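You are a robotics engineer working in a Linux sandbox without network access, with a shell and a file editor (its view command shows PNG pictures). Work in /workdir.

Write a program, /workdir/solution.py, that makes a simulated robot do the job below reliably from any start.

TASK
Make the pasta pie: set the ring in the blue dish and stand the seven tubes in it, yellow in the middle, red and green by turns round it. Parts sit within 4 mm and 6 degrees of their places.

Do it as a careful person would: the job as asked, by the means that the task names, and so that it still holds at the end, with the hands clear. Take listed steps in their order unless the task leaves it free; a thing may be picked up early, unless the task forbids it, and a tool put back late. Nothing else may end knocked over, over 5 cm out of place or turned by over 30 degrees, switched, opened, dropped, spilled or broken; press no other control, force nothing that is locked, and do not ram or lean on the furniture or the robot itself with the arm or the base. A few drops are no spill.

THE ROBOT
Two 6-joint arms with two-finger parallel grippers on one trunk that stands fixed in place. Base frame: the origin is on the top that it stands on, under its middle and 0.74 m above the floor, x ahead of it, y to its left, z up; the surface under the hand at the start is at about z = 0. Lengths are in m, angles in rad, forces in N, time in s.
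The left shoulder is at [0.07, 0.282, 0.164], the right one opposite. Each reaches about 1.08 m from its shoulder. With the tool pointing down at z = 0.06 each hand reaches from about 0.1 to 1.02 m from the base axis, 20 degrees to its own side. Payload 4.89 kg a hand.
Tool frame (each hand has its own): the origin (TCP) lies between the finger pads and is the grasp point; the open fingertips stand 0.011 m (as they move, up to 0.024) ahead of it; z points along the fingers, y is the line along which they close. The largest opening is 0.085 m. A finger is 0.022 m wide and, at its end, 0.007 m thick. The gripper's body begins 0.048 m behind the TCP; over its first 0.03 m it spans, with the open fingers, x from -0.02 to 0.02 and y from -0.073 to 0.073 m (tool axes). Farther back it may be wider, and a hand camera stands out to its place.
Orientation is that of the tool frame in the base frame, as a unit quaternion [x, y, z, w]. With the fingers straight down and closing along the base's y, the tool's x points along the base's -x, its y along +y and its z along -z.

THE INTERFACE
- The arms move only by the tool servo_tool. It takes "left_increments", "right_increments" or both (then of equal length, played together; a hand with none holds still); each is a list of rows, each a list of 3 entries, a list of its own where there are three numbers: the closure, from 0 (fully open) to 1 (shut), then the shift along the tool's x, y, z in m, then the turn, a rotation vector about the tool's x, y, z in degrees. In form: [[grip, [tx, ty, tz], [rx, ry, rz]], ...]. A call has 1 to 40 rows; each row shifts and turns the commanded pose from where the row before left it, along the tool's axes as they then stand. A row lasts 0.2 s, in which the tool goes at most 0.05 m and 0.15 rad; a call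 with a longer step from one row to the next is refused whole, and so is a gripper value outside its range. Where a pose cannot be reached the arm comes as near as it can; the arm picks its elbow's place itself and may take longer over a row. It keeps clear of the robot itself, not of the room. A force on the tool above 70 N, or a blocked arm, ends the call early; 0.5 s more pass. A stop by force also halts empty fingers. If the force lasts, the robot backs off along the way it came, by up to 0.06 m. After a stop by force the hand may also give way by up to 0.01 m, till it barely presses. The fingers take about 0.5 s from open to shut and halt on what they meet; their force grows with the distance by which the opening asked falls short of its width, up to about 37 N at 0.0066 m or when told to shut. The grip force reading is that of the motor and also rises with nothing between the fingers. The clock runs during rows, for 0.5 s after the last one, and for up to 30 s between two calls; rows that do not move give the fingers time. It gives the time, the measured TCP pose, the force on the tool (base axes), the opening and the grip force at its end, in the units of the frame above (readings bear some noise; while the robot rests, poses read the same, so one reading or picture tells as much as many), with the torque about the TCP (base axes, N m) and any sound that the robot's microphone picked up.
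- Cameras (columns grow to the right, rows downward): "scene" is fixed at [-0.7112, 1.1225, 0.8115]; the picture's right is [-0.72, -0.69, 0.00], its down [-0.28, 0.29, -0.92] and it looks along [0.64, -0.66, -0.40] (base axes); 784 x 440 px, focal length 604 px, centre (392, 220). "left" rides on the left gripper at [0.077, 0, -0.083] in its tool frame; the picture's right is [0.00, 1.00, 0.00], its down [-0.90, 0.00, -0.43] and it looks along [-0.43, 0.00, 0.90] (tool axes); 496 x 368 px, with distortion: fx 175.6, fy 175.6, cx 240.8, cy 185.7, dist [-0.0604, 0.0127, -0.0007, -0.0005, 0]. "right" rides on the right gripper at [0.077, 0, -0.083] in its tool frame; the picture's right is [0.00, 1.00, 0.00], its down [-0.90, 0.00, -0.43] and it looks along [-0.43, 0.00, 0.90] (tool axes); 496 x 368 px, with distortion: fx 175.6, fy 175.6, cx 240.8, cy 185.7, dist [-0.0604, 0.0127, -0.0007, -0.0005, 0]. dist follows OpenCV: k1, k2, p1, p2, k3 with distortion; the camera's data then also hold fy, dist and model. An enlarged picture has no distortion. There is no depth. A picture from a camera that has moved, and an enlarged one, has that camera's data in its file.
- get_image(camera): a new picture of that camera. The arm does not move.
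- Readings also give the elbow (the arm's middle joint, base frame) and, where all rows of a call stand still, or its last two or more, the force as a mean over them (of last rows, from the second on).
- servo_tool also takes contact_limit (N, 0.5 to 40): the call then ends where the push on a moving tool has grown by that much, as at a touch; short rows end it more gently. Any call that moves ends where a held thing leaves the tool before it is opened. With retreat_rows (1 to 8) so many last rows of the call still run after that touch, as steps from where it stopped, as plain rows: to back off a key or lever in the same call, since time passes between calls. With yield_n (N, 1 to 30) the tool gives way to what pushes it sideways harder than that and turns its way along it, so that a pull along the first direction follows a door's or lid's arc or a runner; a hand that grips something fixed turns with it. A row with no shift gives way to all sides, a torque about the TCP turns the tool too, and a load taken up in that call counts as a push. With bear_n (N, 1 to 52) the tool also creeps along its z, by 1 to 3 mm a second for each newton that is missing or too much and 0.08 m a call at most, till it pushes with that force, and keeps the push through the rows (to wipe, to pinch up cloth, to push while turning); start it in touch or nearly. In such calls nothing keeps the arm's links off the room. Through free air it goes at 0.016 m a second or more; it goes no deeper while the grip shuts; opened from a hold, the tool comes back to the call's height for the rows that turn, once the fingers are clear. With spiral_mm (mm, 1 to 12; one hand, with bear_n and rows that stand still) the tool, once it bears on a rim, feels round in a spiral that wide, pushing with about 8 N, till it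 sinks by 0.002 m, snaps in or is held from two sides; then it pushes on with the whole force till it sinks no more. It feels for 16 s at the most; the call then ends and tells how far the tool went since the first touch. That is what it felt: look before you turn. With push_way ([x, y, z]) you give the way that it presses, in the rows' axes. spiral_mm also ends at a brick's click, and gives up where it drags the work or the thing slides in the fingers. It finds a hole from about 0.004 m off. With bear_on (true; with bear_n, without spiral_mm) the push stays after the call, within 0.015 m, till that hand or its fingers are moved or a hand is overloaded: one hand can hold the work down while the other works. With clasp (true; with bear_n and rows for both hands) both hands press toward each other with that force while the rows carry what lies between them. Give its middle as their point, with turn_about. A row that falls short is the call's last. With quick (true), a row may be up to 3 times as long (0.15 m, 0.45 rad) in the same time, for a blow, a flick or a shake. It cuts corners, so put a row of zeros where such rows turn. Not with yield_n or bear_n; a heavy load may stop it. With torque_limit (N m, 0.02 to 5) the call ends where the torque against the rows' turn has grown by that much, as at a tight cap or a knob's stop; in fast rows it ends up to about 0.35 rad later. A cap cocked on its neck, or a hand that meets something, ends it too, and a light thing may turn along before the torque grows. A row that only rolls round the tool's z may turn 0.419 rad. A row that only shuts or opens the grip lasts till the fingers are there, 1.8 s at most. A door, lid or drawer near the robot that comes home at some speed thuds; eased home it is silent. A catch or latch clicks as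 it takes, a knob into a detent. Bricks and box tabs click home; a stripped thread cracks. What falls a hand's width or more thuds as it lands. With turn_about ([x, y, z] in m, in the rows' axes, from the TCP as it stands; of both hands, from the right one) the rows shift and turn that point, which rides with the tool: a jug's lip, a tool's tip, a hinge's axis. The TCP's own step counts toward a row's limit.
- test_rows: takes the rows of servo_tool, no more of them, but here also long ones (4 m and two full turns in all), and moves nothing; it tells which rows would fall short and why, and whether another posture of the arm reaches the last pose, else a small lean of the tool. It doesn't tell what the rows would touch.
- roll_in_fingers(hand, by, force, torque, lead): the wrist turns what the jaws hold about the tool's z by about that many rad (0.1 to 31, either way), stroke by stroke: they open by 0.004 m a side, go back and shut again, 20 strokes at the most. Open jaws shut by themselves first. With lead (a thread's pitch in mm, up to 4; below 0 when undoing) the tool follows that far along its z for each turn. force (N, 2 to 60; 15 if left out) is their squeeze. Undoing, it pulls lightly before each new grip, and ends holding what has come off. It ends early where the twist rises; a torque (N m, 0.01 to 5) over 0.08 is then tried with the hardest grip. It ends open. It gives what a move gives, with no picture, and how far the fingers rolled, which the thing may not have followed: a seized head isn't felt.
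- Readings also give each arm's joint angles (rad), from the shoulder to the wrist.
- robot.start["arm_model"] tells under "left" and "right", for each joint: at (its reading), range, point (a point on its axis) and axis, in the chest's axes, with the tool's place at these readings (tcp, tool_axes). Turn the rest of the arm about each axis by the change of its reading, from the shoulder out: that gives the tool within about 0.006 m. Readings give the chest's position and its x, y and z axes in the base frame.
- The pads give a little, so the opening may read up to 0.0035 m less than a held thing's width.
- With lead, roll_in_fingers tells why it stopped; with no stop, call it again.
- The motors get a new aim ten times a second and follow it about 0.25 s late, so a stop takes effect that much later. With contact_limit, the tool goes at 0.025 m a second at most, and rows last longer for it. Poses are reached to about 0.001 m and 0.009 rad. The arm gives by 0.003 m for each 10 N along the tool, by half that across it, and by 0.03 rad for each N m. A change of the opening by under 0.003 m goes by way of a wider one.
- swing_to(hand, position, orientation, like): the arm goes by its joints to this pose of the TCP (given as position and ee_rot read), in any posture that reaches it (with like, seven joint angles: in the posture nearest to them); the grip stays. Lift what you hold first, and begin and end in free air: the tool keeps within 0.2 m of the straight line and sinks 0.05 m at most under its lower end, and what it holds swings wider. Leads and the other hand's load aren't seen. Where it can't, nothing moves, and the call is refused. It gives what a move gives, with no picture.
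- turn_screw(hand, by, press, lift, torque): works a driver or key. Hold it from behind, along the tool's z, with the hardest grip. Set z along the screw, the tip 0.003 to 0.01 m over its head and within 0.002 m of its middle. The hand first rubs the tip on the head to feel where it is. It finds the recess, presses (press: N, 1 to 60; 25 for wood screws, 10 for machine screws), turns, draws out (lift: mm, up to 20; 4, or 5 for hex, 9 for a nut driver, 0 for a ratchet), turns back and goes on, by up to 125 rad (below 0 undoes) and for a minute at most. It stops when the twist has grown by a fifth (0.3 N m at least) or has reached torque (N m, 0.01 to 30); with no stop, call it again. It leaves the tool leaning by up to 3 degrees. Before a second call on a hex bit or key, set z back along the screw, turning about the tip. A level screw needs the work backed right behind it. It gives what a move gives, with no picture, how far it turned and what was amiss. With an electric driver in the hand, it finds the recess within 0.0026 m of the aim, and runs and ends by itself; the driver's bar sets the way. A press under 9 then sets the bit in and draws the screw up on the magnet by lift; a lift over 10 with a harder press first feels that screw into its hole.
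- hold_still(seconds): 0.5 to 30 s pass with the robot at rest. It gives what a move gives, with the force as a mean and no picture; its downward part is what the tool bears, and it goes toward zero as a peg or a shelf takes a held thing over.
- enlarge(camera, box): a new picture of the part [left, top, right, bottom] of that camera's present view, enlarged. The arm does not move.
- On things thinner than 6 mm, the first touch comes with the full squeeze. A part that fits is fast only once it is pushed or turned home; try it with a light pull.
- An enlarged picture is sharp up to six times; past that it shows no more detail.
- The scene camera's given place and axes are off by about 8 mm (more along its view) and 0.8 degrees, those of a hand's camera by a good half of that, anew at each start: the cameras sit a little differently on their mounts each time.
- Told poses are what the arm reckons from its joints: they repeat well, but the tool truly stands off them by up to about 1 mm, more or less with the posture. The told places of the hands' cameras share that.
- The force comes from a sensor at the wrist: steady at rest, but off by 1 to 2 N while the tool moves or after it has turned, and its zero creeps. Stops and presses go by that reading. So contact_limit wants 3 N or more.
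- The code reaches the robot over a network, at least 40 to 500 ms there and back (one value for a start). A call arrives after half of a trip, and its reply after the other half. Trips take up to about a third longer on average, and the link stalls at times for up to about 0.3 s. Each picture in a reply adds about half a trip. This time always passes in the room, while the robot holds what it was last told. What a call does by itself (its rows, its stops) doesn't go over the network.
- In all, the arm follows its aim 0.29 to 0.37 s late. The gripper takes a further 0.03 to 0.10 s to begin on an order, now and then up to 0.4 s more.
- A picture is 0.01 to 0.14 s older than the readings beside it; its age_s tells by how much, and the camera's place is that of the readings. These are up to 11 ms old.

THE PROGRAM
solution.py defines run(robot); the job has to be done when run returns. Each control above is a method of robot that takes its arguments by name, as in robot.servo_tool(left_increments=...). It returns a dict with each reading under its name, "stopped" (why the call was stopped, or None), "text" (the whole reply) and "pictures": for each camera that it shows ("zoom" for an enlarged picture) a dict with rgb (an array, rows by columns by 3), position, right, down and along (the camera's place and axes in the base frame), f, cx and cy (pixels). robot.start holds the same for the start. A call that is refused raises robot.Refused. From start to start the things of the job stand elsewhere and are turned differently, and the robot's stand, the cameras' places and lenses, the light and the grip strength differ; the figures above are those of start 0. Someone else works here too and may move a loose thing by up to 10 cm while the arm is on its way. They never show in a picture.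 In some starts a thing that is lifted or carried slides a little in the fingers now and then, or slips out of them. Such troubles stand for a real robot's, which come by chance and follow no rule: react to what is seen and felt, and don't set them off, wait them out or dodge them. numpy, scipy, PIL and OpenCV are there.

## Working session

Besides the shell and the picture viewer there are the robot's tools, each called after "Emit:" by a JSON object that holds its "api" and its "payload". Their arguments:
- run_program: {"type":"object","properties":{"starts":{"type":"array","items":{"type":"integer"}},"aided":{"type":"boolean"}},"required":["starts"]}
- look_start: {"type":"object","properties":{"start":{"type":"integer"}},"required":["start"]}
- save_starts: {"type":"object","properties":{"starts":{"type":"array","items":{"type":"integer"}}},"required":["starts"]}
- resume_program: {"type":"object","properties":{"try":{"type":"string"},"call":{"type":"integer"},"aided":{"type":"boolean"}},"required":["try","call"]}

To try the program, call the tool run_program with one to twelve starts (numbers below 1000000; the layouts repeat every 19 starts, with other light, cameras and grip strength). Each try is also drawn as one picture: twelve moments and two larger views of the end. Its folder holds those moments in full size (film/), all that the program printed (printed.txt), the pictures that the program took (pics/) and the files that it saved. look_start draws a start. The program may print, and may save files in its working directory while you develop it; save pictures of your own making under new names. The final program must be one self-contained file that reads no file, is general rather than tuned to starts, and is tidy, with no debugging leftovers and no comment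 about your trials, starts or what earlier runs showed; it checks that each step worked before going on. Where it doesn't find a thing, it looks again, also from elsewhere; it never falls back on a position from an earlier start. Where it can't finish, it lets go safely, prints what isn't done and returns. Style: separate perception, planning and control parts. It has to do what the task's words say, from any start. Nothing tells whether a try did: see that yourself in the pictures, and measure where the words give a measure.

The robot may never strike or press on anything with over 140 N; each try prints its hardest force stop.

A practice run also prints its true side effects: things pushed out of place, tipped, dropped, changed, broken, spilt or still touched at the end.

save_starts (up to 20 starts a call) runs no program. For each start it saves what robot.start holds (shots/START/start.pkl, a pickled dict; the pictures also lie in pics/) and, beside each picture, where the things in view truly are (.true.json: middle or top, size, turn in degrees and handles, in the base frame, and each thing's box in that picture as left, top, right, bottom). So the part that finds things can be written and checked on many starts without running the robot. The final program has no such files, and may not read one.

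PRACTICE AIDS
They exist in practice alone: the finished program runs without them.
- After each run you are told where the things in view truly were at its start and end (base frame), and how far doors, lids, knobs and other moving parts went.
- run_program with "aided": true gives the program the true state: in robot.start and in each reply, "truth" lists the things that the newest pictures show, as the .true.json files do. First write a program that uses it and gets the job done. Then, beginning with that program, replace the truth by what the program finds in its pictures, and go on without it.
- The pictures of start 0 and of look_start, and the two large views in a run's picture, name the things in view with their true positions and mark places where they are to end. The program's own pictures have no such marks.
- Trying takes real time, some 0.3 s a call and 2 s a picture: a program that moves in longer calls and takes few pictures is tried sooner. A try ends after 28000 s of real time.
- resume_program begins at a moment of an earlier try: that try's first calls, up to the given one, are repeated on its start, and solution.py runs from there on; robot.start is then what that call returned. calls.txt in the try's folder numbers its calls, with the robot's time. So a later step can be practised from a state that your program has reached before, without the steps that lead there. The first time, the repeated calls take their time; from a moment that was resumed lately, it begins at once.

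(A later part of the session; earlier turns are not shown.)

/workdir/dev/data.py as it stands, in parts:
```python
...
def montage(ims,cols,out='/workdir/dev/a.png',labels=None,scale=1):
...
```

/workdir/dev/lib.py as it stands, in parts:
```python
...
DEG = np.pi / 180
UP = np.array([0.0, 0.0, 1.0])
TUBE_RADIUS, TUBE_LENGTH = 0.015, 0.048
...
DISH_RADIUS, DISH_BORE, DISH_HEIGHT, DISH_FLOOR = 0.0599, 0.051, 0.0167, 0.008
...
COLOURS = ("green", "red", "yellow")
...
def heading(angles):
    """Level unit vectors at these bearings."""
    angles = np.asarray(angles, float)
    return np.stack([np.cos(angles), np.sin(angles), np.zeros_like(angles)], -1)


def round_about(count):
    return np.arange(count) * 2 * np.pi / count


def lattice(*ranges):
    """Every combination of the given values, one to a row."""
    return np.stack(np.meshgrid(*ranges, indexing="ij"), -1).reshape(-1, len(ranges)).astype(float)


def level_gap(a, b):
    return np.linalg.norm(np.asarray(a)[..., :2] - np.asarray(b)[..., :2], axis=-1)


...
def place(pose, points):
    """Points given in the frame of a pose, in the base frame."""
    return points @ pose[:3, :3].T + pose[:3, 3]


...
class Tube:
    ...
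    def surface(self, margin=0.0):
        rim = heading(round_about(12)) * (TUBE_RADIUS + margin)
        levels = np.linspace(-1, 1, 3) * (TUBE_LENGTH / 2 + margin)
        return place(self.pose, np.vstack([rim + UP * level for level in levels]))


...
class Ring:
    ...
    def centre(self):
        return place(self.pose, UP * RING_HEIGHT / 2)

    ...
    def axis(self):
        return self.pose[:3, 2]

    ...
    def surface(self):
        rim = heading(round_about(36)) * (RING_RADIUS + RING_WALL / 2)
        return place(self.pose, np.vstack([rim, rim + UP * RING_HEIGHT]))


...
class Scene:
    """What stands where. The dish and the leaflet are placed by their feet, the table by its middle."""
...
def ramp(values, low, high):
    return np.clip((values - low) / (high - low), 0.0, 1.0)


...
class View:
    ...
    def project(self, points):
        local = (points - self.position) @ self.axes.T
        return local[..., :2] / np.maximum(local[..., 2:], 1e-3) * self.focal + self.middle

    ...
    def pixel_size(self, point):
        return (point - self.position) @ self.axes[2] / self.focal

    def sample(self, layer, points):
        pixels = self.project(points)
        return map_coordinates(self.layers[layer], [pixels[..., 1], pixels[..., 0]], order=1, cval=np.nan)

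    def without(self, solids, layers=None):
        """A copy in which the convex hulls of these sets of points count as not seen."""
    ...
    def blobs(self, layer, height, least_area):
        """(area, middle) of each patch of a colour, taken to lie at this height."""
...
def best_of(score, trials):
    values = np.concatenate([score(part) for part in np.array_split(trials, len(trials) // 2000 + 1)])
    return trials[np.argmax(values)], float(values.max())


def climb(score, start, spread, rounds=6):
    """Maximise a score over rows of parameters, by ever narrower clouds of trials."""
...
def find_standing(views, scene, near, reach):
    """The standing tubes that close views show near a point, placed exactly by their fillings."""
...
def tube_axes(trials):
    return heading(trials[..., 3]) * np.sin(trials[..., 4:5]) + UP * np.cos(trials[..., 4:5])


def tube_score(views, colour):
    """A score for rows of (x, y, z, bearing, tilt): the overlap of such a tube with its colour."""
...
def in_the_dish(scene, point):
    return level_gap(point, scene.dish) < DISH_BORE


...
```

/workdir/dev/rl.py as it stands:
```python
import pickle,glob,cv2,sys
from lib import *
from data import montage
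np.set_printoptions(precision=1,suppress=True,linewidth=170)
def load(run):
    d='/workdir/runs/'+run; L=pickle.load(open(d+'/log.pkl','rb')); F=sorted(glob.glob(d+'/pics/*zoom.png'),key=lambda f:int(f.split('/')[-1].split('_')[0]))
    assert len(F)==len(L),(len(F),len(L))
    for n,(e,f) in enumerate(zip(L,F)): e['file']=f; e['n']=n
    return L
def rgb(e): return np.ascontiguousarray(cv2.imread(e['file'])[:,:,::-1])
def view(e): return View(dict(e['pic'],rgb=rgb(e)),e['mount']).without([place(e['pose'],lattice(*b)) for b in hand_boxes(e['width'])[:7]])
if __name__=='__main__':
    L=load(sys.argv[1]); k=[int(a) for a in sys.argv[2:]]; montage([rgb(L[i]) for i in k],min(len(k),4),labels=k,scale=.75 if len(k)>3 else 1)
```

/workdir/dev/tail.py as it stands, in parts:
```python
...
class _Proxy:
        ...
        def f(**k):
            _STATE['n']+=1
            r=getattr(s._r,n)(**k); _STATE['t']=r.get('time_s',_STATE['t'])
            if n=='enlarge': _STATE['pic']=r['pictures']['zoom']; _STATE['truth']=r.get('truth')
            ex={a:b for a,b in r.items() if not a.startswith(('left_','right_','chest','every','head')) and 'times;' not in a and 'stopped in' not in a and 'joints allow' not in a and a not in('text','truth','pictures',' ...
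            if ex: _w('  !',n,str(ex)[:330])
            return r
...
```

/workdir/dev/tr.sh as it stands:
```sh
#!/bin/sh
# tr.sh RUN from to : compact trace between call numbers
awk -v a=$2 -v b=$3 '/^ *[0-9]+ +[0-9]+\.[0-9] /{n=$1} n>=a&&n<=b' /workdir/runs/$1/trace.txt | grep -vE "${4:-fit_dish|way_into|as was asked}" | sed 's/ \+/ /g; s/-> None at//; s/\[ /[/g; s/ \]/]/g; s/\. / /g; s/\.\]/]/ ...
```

View /workdir/dev/a.png

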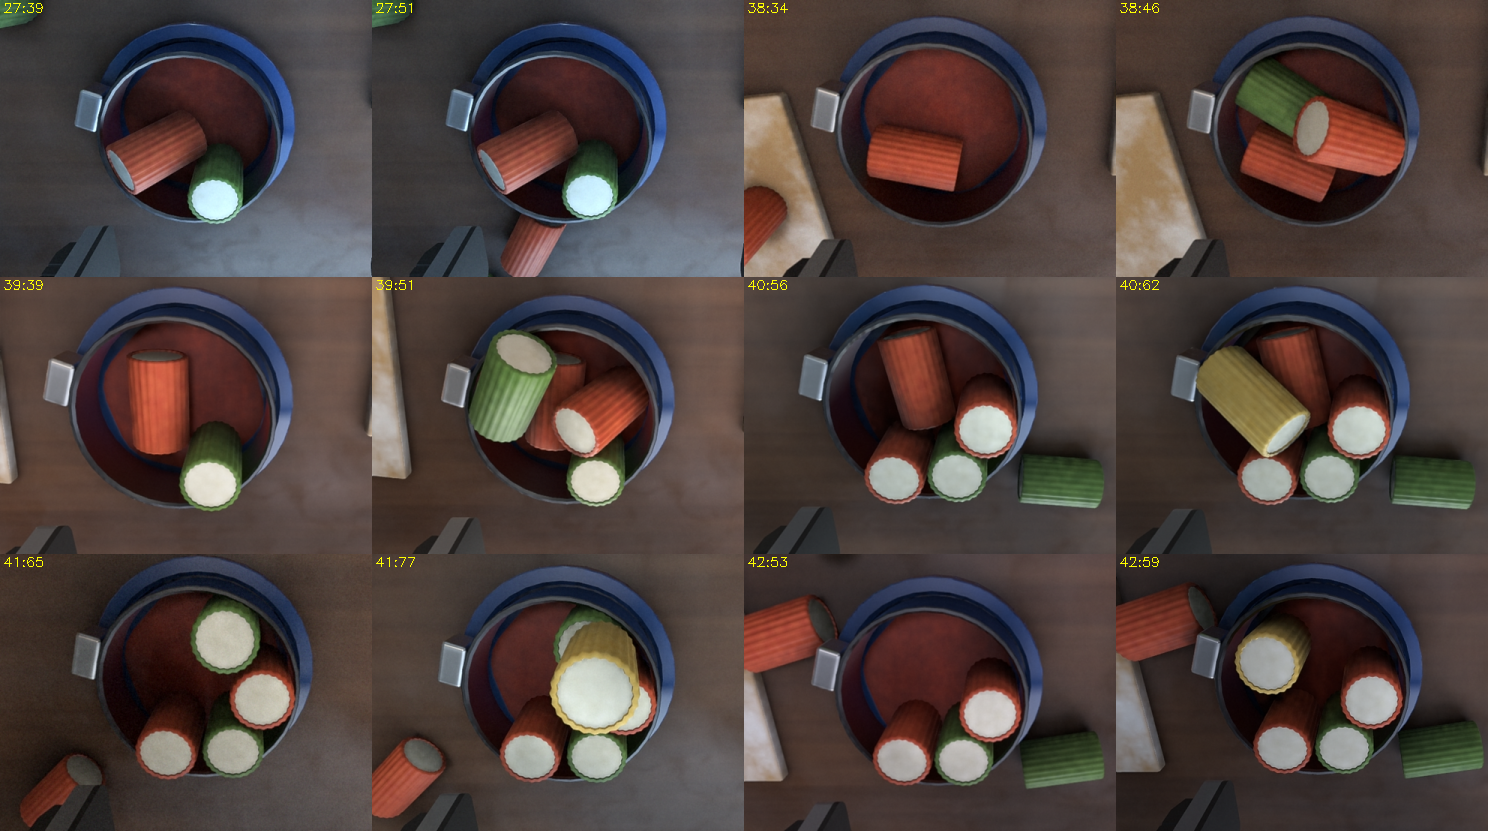

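```bash
cd /workdir/dev; W=200 ./tr.sh 015_start35 170 275 'fit_dish|way_into|as was asked|loose|^ *in |read_|choose'; echo; W=200 ./tr.sh 015_start35 385 400 'fit_dish|way_into|as was asked|loose|^ *in |read_|choose';  W=200 ./tr.sh 015_start35 565 581 'fit_dish|way_into|as was asked|loose|^ *in |read_|choose'
```

```text
 174 267.0 approach  -> V([304.9 -186.1 70.6] z[0 0 -1] x[-0.5 0.9 0] o50 c0.3 rp0) 
 175 267.0 look_closely r[304.9 -186.1 34] -> r[305 -186.7 34] 
 177 269.1 approach  -> V([305 -186.7 70.6] z[0 0 -1] x[-0.5 0.9 0] o50 c0.3 rp0) 
 178 270.4 set_opening left 0.0500 [305 -186.5 135.3] w50.2 F[0.4, 0.4, 1.9] 
 179 272.9 feel_to left [305 -186.7 95.6] 0.0050 6 -> -0.0003 at[305.2 -186.6 95.3] w50.2 F[0.4, -0.2, 0.5] 
 180 275.7 feel_to left [305 -186.7 70.6] 0.0030 5 -> 0.0002 at[305.1 -186.7 70.8] w50.2 F[0.0, -0.2, 0.1] 
 181 277.6 set_opening left 0.0220 [306 -186.5 71] w29.6 F[-0.2, 0.1, 0.0] 
 184 281.6 ! servo_tool {'stopped': 'stopped in row 5 (left hand): the held thing left the tool; the commanded pose is now the measured one'}
 184 281.6 SETBACK stopped in row 5 (left hand): the held thing left the tool; the commanded pose is now the measured one ['next_step', 'stand_in_pie', 'approach', 'move']
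 185 282.9 set_opening left 0.0354 [331.3 -53.4 134.9] w35.7 F[0.0, -0.2, 0.7] 
 219 328.1 approach  -> V([188.8 179.2 60.6] z[0 0 -1] x[-0.5 -0.9 0] o50 c0.3 rp0) 
 220 328.1 look_closely r[188.8 179.2 24] -> r[189 177 24] 
 222 330.2 approach  -> V([189 177 60.6] z[0 0 -1] x[-0.5 -0.9 0] o50 c0.2 rp0) 
 223 331.6 set_opening right 0.0500 [189.2 177.2 134.9] w50.2 F[2.2, 5.3, -2.3] 
 224 334.5 feel_to right [189 177 85.6] 0.0050 6 -> 0.0003 at[188.9 177.2 85.9] w50.2 F[0.6, 0.4, -0.1] 
 225 337.2 feel_to right [189 177 60.6] 0.0030 5 -> 0.0006 at[188.7 177 61.2] w50.2 F[0.3, -0.9, -0.6] 
 226 339.2 set_opening right 0.0220 [188.7 177.1 61.5] w29.6 F[-0.3, -0.7, 2.2] 
 229 343.9 ! servo_tool {'stopped': 'stopped in row 11 (right hand): the held thing left the tool; the commanded pose is now the measured one'}
 229 343.9 SETBACK stopped in row 11 (right hand): the held thing left the tool; the commanded pose is now the measured one ['next_step', 'stand_in_pie', 'approach', 'move']
 230 345.2 set_opening right 0.0354 [331 -55.9 135.1] w35.7 F[0.7, 0.1, -0.8] 
 258 389.6 approach  -> V([412.2 -180.5 29] z[0.6 0.1 -0.8] x[-0.8 -0.1 -0.6] o50 c4.5 rp55) 
 259 389.6 look_closely r[430.6 -177.1 15] t90.0 -> r[429.8 -175.7 15] t90.0 
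 261 391.9 approach  -> V([411.4 -179.3 29] z[0.6 0.1 -0.8] x[-0.8 -0.2 -0.6] o50 c4.5 rp55) 
 262 393.3 set_opening left 0.0500 [411.2 -179.7 135.4] w50.9 F[-3.7, -2.6, -9.8] 
 263 397.6 feel_to left [411.4 -179.3 54] 0.0050 6 -> 0.0000 at[411.5 -179.1 54] w50.9 F[-0.3, -0.3, 0.3] 
 264 400.4 feel_to left [411.4 -179.3 29] 0.0030 5 -> 0.0001 at[411.6 -179.3 29.1] w50.9 F[0.3, 0.3, 0.1] 
 265 402.3 set_opening left 0.0220 [411.5 -179.4 29.3] w29.6 F[0.6, 0.4, -0.3] 
 268 412.3 ! servo_tool {'stopped': 'stopped in row 30 (left hand): the held thing left the tool; the commanded pose is now the measured one'}
 268 412.3 SETBACK stopped in row 30 (left hand): the held thing left the tool; the commanded pose is now the measured one ['next_step', 'stand_in_pie', 'set_down', 'approach', 'move']
 269 413.7 set_opening left 0.0350 [530.1 282.9 135] w35.0 F[-0.9, 1.4, 1.8] 

 389 643.8 approach  -> V([113.2 -25.8 60.6] z[0 0 -1] x[-0.7 0.7 0] o50 c0.3 rp0) 
 390 643.8 look_closely g[113.2 -25.8 24] -> g[112.8 -26.4 24] 
 392 645.9 approach  -> V([112.8 -26.4 60.6] z[0 0 -1] x[-0.7 0.7 0] o50 c0.2 rp0) 
 393 647.2 set_opening left 0.0500 [113.2 -26.7 134.9] w50.5 F[-0.2, -0.5, 0.2] 
 394 650.1 feel_to left [112.8 -26.4 85.6] 0.0050 6 -> 0.0003 at[113.2 -26.1 85.9] w50.5 F[0.2, 0.1, -0.2] 
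 395 652.9 feel_to left [112.8 -26.4 60.6] 0.0030 5 -> 0.0002 at[113.2 -26.3 60.8] w50.5 F[0.0, -0.1, 0.1] 
 396 654.8 set_opening left 0.0220 [113.2 -26.2 61] w29.6 F[-0.1, 0.0, 0.3] 
 399 660.3 ! servo_tool {'stopped': 'stopped in row 12 (left hand): the held thing left the tool; the commanded pose is now the measured one'}
 399 660.3 SETBACK stopped in row 12 (left hand): the held thing left the tool; the commanded pose is now the measured one ['next_step', 'stand_in_pie', 'approach', 'move']
 400 661.6 set_opening left 0.0347 [229.9 -24 134.6] w35.0 F[-1.3, -0.6, -4.9] 
 569 987.0 approach  -> V([366.3 -134.3 31.6] z[-0.5 -0.3 -0.8] x[-0.7 -0.5 0.6] o35 c7.4 rp-55) 
 570 987.0 look_closely r[349.3 -146 15] t90.0 -> r[351.2 -147 25] t90.0 
 572 989.2 approach  -> V([366.8 -136.7 39] z[-0.5 -0.3 -0.8] x[-0.7 -0.5 0.6] o50 c4.2 rp-55) 
 573 990.5 set_opening right 0.0500 [366.4 -137 134.8] w50.5 F[-2.0, -0.7, -0.3] 
 574 994.5 feel_to right [366.8 -136.7 64] 0.0050 6 -> -0.0004 at[366.3 -137.2 63.6] w50.5 F[-0.1, 0.4, 0.7] 
 575 997.2 feel_to right [366.8 -136.7 39] 0.0030 5 -> -0.0009 at[366.3 -137.1 38.1] w50.5 F[0.4, -0.7, 0.1] 
 576 999.1 set_opening right 0.0220 [366.4 -137.1 38.2] w29.6 F[0.4, -0.9, 0.6] 
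 579 1009.4 approach  -> V([220.4 123 42.7] z[-0.7 0.4 -0.6] x[0.5 -0.3 -0.8] o64 c1.1 rp0) 
 580 1012.7 ! servo_tool {'stopped': 'stopped in row 14 (right hand): the held thing left the tool; the commanded pose is now the measured one'}
 580 1012.7 feel_to right [220.4 123 57.7] 0.0050 6 -> 0.0195 at[219.9 122.9 77.2] w22.0 F[0.2, -0.6, -0.5] 
 580 1012.7 SETBACK the spot is not free ['next_step', 'stand_in_pie', 'set_down']
 581 1014.0 set_opening right 0.0350 [219.9 122.9 77.2] w35.3 F[0.2, -0.4, -0.2] 
```

```bash
cd /workdir/dev; W=330 ./tr.sh 015_start33 315 470 'fit_dish|way_into|as was asked|loose|^ *in |read_' | awk '/test_rows/{c++; if(c%12!=1) next} {print}'
```

```text
 315 486.7 approach  -> V([66.8 -75.4 54.9] z[-0.2 0.2 -0.9] x[-0.7 0.7 0.3] o50 c3.2 rp20) 
 316 488.1 set_opening left 0.0500 [67.2 -75.8 134.9] w50.5 F[-0.3, 0.1, 0.7] 
 317 491.5 feel_to left [66.8 -75.4 79.9] 0.0050 6 -> 0.0005 at[67.1 -75.7 80.4] w50.5 F[0.5, -0.3, 0.3] 
 318 494.2 feel_to left [66.8 -75.4 54.9] 0.0030 5 -> 0.0006 at[67.3 -75.7 55.5] w50.5 F[-0.2, -0.3, -0.3] 
 319 496.3 set_opening left 0.0220 [66.7 -74.9 55.7] w30.0 F[-0.4, -0.4, 0.1] 
 322 502.4 approach  -> V([342.6 65 54.9] z[-0.3 0 -0.9] x[-0.9 0 0.3] o64 c1.1 rp0) 
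 323 506.1 feel_to left [342.6 65 69.9] 0.0050 6 -> -0.0003 at[342.5 65.1 69.6] w29.7 F[0.1, -0.1, 0.0] 
 324 509.1 feel_to left [342.6 65 48.9] 0.0015 -> 0.0072 at[342.5 65.5 56.1] w29.7 F[0.0, 0.1, 0.3] 
 325 510.5 set_opening left 0.0457 [342.5 65.5 56] w45.5 F[0.0, 0.4, -0.1] 
 326 512.3 set_down -> None 
 326 512.3 choose [g[335.3 65.6 25.2] t0.2] -> [g[335.3 65.6 25.2] t0.2, left] (1.2s)
 328 517.0 approach  -> V([335.4 65.5 61.8] z[-0 0 -1] x[-1 0.3 0] o50 c0.2 rp0) 
 329 517.0 look_closely g[335.3 65.6 25.2] t0.2 -> g[334.9 65.5 24] 
 331 519.3 approach  -> V([334.9 65.5 60.6] z[0 0 -1] x[-1 0.3 0] o50 c0.2 rp0) 
 332 520.7 set_opening left 0.0500 [334.5 65.6 135.1] w50.5 F[1.0, -1.2, -0.1] 
 333 523.6 feel_to left [334.9 65.5 85.6] 0.0050 6 -> 0.0002 at[334.7 65.3 85.8] w50.5 F[-0.1, -0.2, 0.6] 
 334 526.4 feel_to left [334.9 65.5 60.6] 0.0030 5 -> -0.0002 at[334.7 65.4 60.4] w50.5 F[0.3, 0.1, -0.2] 
 335 528.6 set_opening left 0.0220 [334.6 65.4 60.7] w29.7 F[0.5, 0.4, 0.0] 
 338 534.2 approach  -> V([255.3 -19.6 80.7] z[0 0 -1] x[-0.6 0.8 0] o34 c3.2 rp0) 
 340 534.2 look_at_held -> None g[0.2 -0.3 36.5] 
 342 538.7 feel_to left [255.6 -21.8 109.5] 0.0015 -> -0.0002 at[255 -21.9 109.3] w29.7 F[-0.5, 0.0, -0.4] 
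 343 540.5 feel_to left [256.2 -19 105.5] 0.0015 -> -0.0006 at[256.3 -18.8 104.9] w29.7 F[0.1, 0.3, -0.5] 
 344 542.6 feel_to left [256.2 -19 96.5] 0.0015 -> -0.0004 at[256.3 -19.2 96.1] w29.7 F[0.1, 0.0, -0.2] 
 345 545.2 feel_to left [255.6 -19.5 80.7] 0.0020 5 -> -0.0004 at[255 -19.3 80.3] w29.7 F[-0.1, -0.1, -0.2] 
 346 546.6 set_opening left 0.0345 [255 -19.2 80.3] w34.3 F[0.0, -0.5, 0.2] 
 353 553.1 choose [r[14.7 237.3 24]] -> [r[14.7 237.3 24], right] (1.4s)
 362 566.9 ! test_rows {'right hand would fall short': 'row 9, 10, 11, 12, 13, 14 (row 9: the arm would meet the other arm; short by 0.004 m and 0.017 rad; another posture of the arm reaches the last pose)'}
 364 566.9 SETBACK the hand has no room there ['next_step', 'stand_in_pie', 'take', 'approach']
 364 566.9 set_opening right 0.0850 [254.8 -19 145.8] w85.1 F[-1.3, -1.0, 2.4] 
 380 585.8 choose [r[16.1 237 24]] -> [r[16.1 237 24], right] (1.3s)
 392 592.4 ! test_rows {'right hand would fall short': 'row 18, 19, 20, 21, 22, 23 (row 18: the arm would meet the other arm; short by 0.004 m and 0.0 rad; no clear posture reaches the last pose from here; it does with the tool turned by [0.244, 0.07, 0.0] rad about the base axes)'}
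 404 592.4 ! test_rows {'right hand would fall short': 'row 18, 19, 20, 21, 22, 23 (row 18: the arm would meet the other arm; short by 0.004 m and 0.0 rad; no clear posture reaches the last pose from here; it does with the tool turned by [0.244, 0.07, 0.0] rad about the base axes)'}
 416 592.4 ! test_rows {'right hand would fall short': 'row 18, 19, 20, 21, 22, 23 (row 18: the arm would meet the other arm; short by 0.004 m and 0.0 rad; no clear posture reaches the last pose from here; it does with the tool turned by [0.244, 0.07, 0.0] rad about the base axes)'}
 418 592.4 SETBACK the hand has no room there ['next_step', 'stand_in_pie', 'take', 'approach']
 418 592.4 set_opening right 0.0850 [440.2 -299.6 360.6] w85.1 F[-0.9, -0.5, 1.6] 
 434 614.7 choose [r[13.7 237.3 24]] -> [r[13.7 237.3 24], right] (1.2s)
 440 629.0 approach  -> V([13.7 237.3 60.6] z[0 0 -1] x[-0.5 -0.9 0] o50 c1.6 rp0) 
 441 629.0 look_closely r[13.7 237.3 24] -> r[15 236 24] 
 445 631.5 approach  -> V([15 236 60.6] z[0 0 -1] x[-0.5 -0.9 0] o50 c1.6 rp0) 
 446 632.8 set_opening right 0.0500 [15.2 236 135.3] w50.5 F[0.4, 0.9, -0.3] 
 447 635.8 feel_to right [15 236 85.6] 0.0050 6 -> -0.0002 at[15.4 236 85.4] w50.5 F[0.3, -0.1, 0.3] 
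 448 638.6 feel_to right [15 236 60.6] 0.0030 5 -> -0.0007 at[15.5 236 59.9] w50.5 F[-0.8, 0.0, -0.3] 
 449 640.8 set_opening right 0.0220 [15.5 236 60.2] w29.7 F[-0.1, 0.0, 0.0] 
 452 642.6 SETBACK the hand has no room there ['next_step', 'stand_in_pie', 'approach']
 454 658.2 approach  -> V([580.5 -285 60.6] z[0 0 -1] x[-1 0 0] o64 c1.2 rp0) (3.5s)
 455 661.6 feel_to right [580.5 -285 75.6] 0.0050 6 -> 0.0000 at[579.8 -285.2 75.6] w29.7 F[0.1, -0.1, -0.3] 
 456 664.6 feel_to right [580.5 -285 54.6] 0.0015 -> 0.0090 at[579.5 -285.1 63.6] w29.7 F[0.0, 0.0, 0.4] 
 457 666.0 set_opening right 0.0457 [579.5 -285.1 63.5] w45.5 F[0.2, 0.2, -0.1] 
 458 667.7 set_down -> None (3.5s)
 459 668.9 set_opening right 0.0455 [580 -284.8 135.3] w45.5 F[0.2, -0.2, -0.3] 
```

```bash
cd /workdir/dev; cat > e7.py <<'E'
from rl import *
import sys
ims=[];lab=[]
for run,ns in (('27',[39]),('38',[46]),('39',[51]),('40',[56]),('41',[65]),('42',[53]),('44',[73]),('47',[53]),('48',[51]),('49',[69])):
    L=load('014_start'+run)
    for n in ns:
        e=L[n]; v=view(e)
        cal=[c for c in L if c['tag']=='calibrate' and c['hand']==e['hand']]
        dish=np.array([t for c in L for t in (c['truth'] or []) if 'dish' in t['name']][0]['centre']); dish[2]=DISH_FLOOR
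        pts=dish+lattice(np.linspace(-.03,.03,9),np.linspace(-.03,.03,9),[0])
        h=np.array([view(c).sample('hue',pts) for c in cal]); h0=np.nanmedian(h)
        print(run,e['hand'],np.nanmedian(h,1),np.nanstd(h,1))
        H=cv2.GaussianBlur(np.nan_to_num(v.layers['hue']).clip(-20,40),(0,0),1.5)-h0
        c=cv2.applyColorMap(np.uint8(np.clip((H+4)/16,0,1)*255),cv2.COLORMAP_JET)[:,:,::-1]*(np.nan_to_num(v.layers['saturation'])[...,None]>.3)
        ims+= [rgb(e),np.uint8(c)]; lab+=[f'{run}:{n}','']
montage(ims,6,labels=lab,scale=.55)
E
python3 e7.py
```

```text
27 right [4.3 3.1 4.5 5.1 5.7 3.9] [41.3 49.4 34.3 41.4 40.9 43. ]
38 left [7.1 7.4 6.7 8.  7.8 7. ] [24.1 24.2 24.2  5.5 24.  24.1]
39 right [7.3 7.1 7.4 7.9 8.  7.2] [23.8 23.9 23.5 23.6 36.3 23.5]
40 right [6.3 6.2 6.7 6.7 7.3 6.4] [23.7 23.7 23.7 30.5 24.1 23.5]
41 right [7.9 7.7 7.3 8.6 8.7 6.9] [40.6 42.1 23.4 23.8 23.4 23.4]
42 left [5.4 5.9 5.4 6.2 5.6 5.6] [24.2 23.9 24.2 23.9 24.7 24. ]
44 right [7.9 7.7 7.8 7.8 8.1 7.6] [46.3 46.3 40.4 41.6 44.6 48.8]
47 right [8.  7.7 8.3 8.6 8.5 7.9] [33.3 24.3 23.4  3.  23.7 27.3]
48 left [7.2 7.3 7.1 7.8 7.2 7. ] [ 2.7  2.1 29.1 23.4 26.9 10.1]
49 left [7.  7.2 6.6 7.2 7.1 7. ] [52.7 48.2 49.2 46.9 40.9 50.8]
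```

View /workdir/dev/a.png

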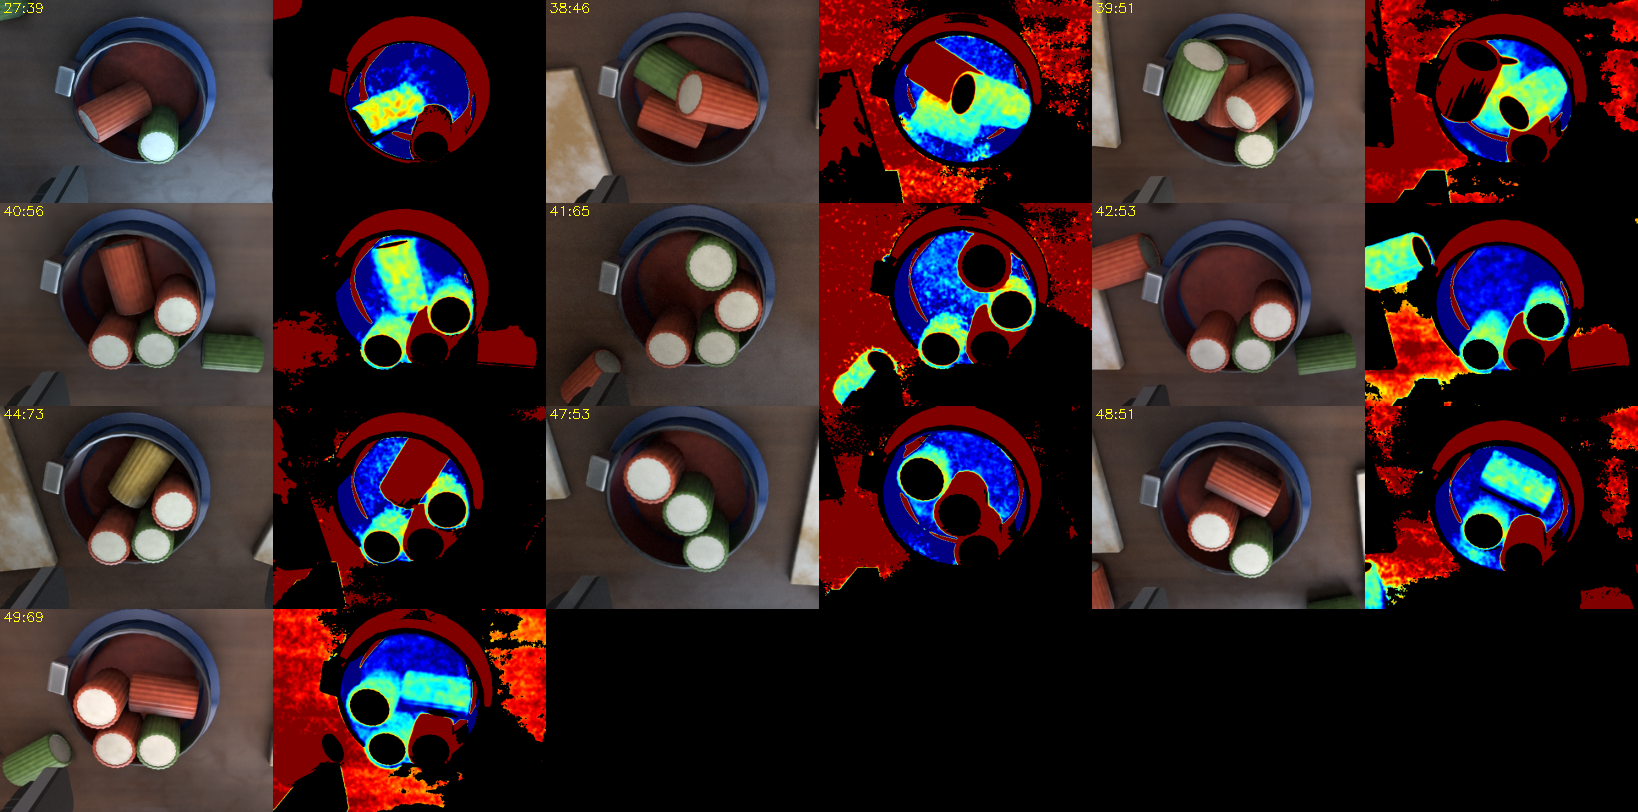

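```bash
cd /workdir/dev; cat ed.py; cat > f1.py <<'E'
from rl import *
import time
def sauce_hue(views,dish):
    pts=dish+UP*DISH_FLOOR+lattice(np.linspace(-.022,.022,9),np.linspace(-.022,.022,9),[0])
    return np.nanmedian([v.sample('hue',pts) for v in views])
def desauce(view,h0):
    v=copy.copy(view); v.layers=dict(v.layers)
    v.layers['red']=v.layers['red']*ramp(cv2.GaussianBlur(v.layers['hue'].clip(-5,25),(0,0),1.5)-h0,0.6,2.2)
    return v
def fit_fallen(views,colour,near):
    score=tube_score(views,colour); offs=np.arange(-0.048,0.049,0.008); fits=[]
    for z in np.arange(.023,.085,.0115):
        tr=np.vstack([lattice(near[0]+offs,near[1]+offs,[z],b,[t*DEG]) for b,t in (([0],0),(round_about(8),50),(round_about(6)/2,90))])
        rough,_=best_of(score,tr)
        fits.append(climb(score,rough,[.006,.006,.008,.4,.5],6))
    best,_=max(fits,key=lambda f:f[1])
    best,val=climb(score,best,[.003,.003,.005,.2,.25],6)
    return Tube(colour,best[:3],tube_axes(best)),val
def fallen(views,scene,standing):
    views=[v.without([t.surface(.002) for t in standing],COLOURS) for v in views]; out=[]
    for k in range(4):
        fits=[fit_fallen(views,c,scene.dish) for c in COLOURS if any(level_gap(p,scene.dish)<.06 for v in views for a,p in v.blobs(c,.04,2.5e-4))]
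        fits=[f for f in fits if in_the_dish(scene,f[0].centre)]
        if not fits: break
        t,val=max(fits,key=lambda f:f[1]); out.append((t,val))
        if val<.3: break
        views=[v.without([t.surface(.002)],COLOURS) for v in views]
    return out
def draw(im,v,t,col):
    for lv in (-1,1):
        p=v.project(place(t.pose,heading(round_about(24))*TUBE_RADIUS+UP*lv*TUBE_LENGTH/2)); cv2.polylines(im,[np.int32(p)],True,col,1)
    cv2.polylines(im,[cv2.convexHull(np.int32(v.project(t.surface())))],True,col,1)
if __name__=='__main__':
  ims=[];lab=[]
  for run in sys.argv[1:]:
    L=load('014_start'+run); M=[e for e in L if e['tag']=='_make']
    dish=np.array([t for c in L for t in (c['truth'] or []) if 'dish' in t['name']][0]['centre']); dish[2]=0
    for k in range(0,len(M),5):
        E=M[k:k+4]; h0=sauce_hue([view(c) for c in L if c['tag']=='calibrate' and c['hand']==E[0]['hand']],dish)
        V=[desauce(view(e),h0) for e in E]; sc=Scene(dish=dish)
        T={tuple(np.round(t['centre'],4)):t for e in E for t in e['truth'] if 'tube' in t['name'] and level_gap(t['centre'],dish)<.06}
        T=[t for t in E[0]['truth'] if 'tube' in t['name'] and level_gap(t['centre'],dish)<.06]
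        t0=time.time(); st=find_standing(V,sc,dish,DISH_BORE); F=fallen(V,sc,st)
        s=f'{run}:{E[0]["n"]} true{len(T)} st{len(st)} '
        im=rgb(E[0])
        for t,val in [(t,9) for t in st]+F:
            m=min(T,key=lambda q:np.linalg.norm(q['centre']-t.centre)); d=(t.centre-m['centre'])*1000
            if val<9 or np.linalg.norm(d)>2: s+=f'| {t.colour[0]} {val:.2f} z{t.centre[2]*1000:.0f} d{d} t{np.degrees(np.arccos(abs(t.axis[2]))):.0f}/{m["tilt"]:.0f} '
            if val>.3: draw(im,V[0],t,(255,255,255) if val<9 else (0,255,255))
        print(s,'%.0fs'%(time.time()-t0)); ims.append(im); lab.append(f'{run}:{E[0]["n"]}')
  montage(ims,6,labels=lab,scale=.55)
E
OMP_NUM_THREADS=1 python3 f1.py 27 38 39 40 41 42 44 47 48 49
```

```text
def rep(f,*pairs):
    s=open('/workdir/dev/'+f).read()
    for a,b in zip(pairs[::2],pairs[1::2]):
        assert s.count(a)==1,(s.count(a),a)
        s=s.replace(a,b)
    open('/workdir/dev/'+f,'w').write(s)
def sub(f,a,b,new):
    s=open('/workdir/dev/'+f).read()
    i=s.index(a); j=s.index(b,i+1) if b else len(s)
    open('/workdir/dev/'+f,'w').write(s[:i]+new+s[j:])
P0,P1,P2,P3='p0_common.py','p1_perception.py','p2_planning.py','p3_control.py'
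27:39 true2 st1 | r 0.67 z27 d[-12.3 -13.8  -4.9] t64/0 | r 0.49 z31 d[ 2.6  7.9 -2.7] t90/50  2s
27:45 true2 st1 | r 0.66 z30 d[-10.8 -16.3  -2. ] t50/0 | r 0.50 z46 d[ 3.9 13.3 12.3] t70/50  2s
27:51 true2 st1 | r 0.66 z27 d[ 1.   0.5 -6.9] t72/50  1s
38:34 true1 st0 | r 0.77 z22 d[-0.7  2.5 -0.6] t87/90  1s
38:40 true2 st0 | g 0.92 z24 d[-0.2 -0.5  0.7] t88/90 | r 0.71 z33 d[15.1 -4.1 10.4] t73/90 | r 0.69 z37 d[-14.4   5.7  14. ] t57/90  3s
38:46 true3 st0 | r 0.85 z46 d[ 0.   0.2 -0.2] t57/58 | g 0.90 z26 d[1.2 1.4 3.4] t76/90 | r 0.72 z19 d[-14.1  -2.7  -4. ] t86/90 | r 0.67 z40 d[16.6  8.3 16.5] t59/90  4s
39:39 true2 st1 | r 0.91 z25 d[0.4 1.1 1.8] t89/90  1s
39:45 true3 st1 | g 0.93 z47 d[ 0.3 -0.1  1.2] t70/70 | r 0.89 z26 d[ 0.9 -0.4  2.9] t89/90  2s
39:51 true4 st2 | r 9.00 z40 d[  4.6 -17.    4.5] t0/35 | g 0.87 z47 d[ 0.4 -1.1 -0.1] t67/69 | r 0.76 z39 d[-0.  -2.3  2.8] t41/35  2s
40:56 true4 st3 | r 0.80 z24 d[1.2 1.8 1. ] t76/90  1s
40:62 true5 st3 | y 0.91 z45 d[-0.9 -0.4 -1.2] t63/116 | r 0.87 z29 d[ 0.2 -0.5  5.7] t71/90  2s
41:65 true4 st4  0s
41:71 true5 st3 | y 0.87 z80 d[-0.4  0.2  0.2] t0/0 | g 0.64 z34 d[13.6  6.6  2.5] t66/0  2s
41:77 true5 st3 | y 0.87 z80 d[ 0.6  0.6 -0.5] t1/0 | g 0.66 z54 d[ 9.1  6.3 22. ] t41/0  2s
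42:53 true3 st3  0s
42:59 true4 st4  0s
44:61 true3 st3  0s
44:67 true3 st3  0s
44:73 true4 st3 | y 0.90 z24 d[ 0.9 -1.   1.1] t82/90  1s
47:41 true2 st0 | r 0.68 z69 d[ 0.7 -0.2 -1.8] t83/90 | g 0.64 z48 d[ 3.3  3.2 15.7] t17/0  2s
47:47 true3 st1 | r 0.69 z69 d[ 1.5 -0.3 -2. ] t83/91 | g 0.62 z56 d[  0.5  -1.3 -15.3] t33/91  2s
47:53 true3 st3  0s
48:39 true2 st2  0s
48:45 true2 st2  0s
48:51 true3 st2 | r 0.65 z27 d[ 3.7 -0.2  4.2] t84/90  1s
49:57 true3 st2 | r 0.72 z23 d[ 1.6  1.8 -0.5] t88/90  1s
49:63 true3 st2 | r 0.72 z23 d[ 1.1  1.9 -0.2] t88/90  1s
49:69 true4 st3 | r 0.73 z24 d[1.9 0.3 1.3] t82/90  1s
```

View /workdir/dev/a.png

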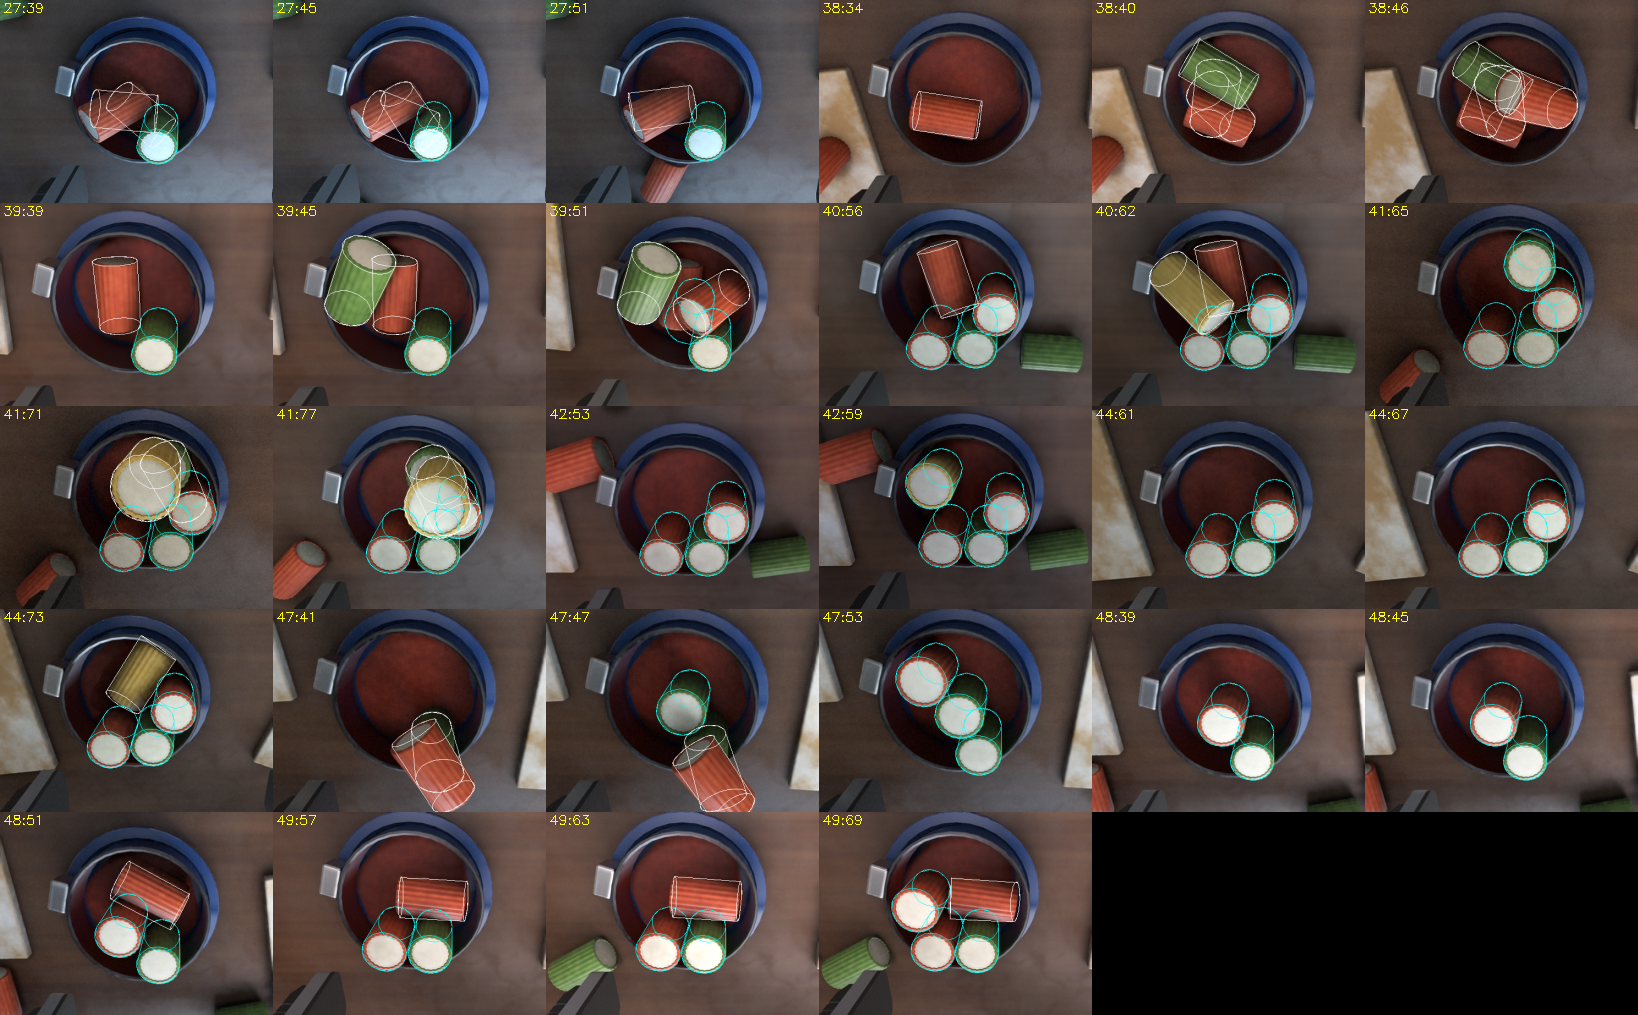

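```bash
cd /workdir/dev; cat > e8.py <<'E'
from f1 import *
ims=[];lab=[]
for run,ns in (('27',[39,41]),('38',[40,42]),('40',[56]),('41',[65]),('42',[53]),('48',[51]),('49',[69])):
    L=load('014_start'+run)
    for n in ns:
        e=L[n]; v=view(e)
        dish=np.array([t for c in L for t in (c['truth'] or []) if 'dish' in t['name']][0]['centre']); dish[2]=0
        h0=sauce_hue([view(c) for c in L if c['tag']=='calibrate' and c['hand']==e['hand']],dish)
        R=np.nan_to_num(desauce(v,h0).layers['red'])
        s=0.0005/v.pixel_size(dish+UP*.03)
        I=np.nan_to_num(v.layers['log red']); 
        B=cv2.GaussianBlur(I,(0,0),s); k=cv2.getStructuringElement(cv2.MORPH_ELLIPSE,(11,11))
        rip=cv2.morphologyEx(B,cv2.MORPH_CLOSE,k)-cv2.morphologyEx(B,cv2.MORPH_OPEN,k)
        D=B-cv2.GaussianBlur(I,(0,0),3*s); gy,gx=np.gradient(D); G=lambda a:cv2.GaussianBlur(a,(0,0),3*s)
        coh=np.sqrt(np.hypot(G(gx*gx-gy*gy),G(2*gx*gy)))
        f=lambda a:cv2.applyColorMap(np.uint8(np.clip(a,0,1)*255),cv2.COLORMAP_JET)[:,:,::-1]
        ims+= [rgb(e),np.uint8(f(rip/.1)*R[...,None]),np.uint8(f(coh/.02)*R[...,None])]; lab+=[f'{run}:{n}','','']
montage(ims,6,labels=lab,scale=.55)
E
python3 e8.py
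```

```text
(no output)
```

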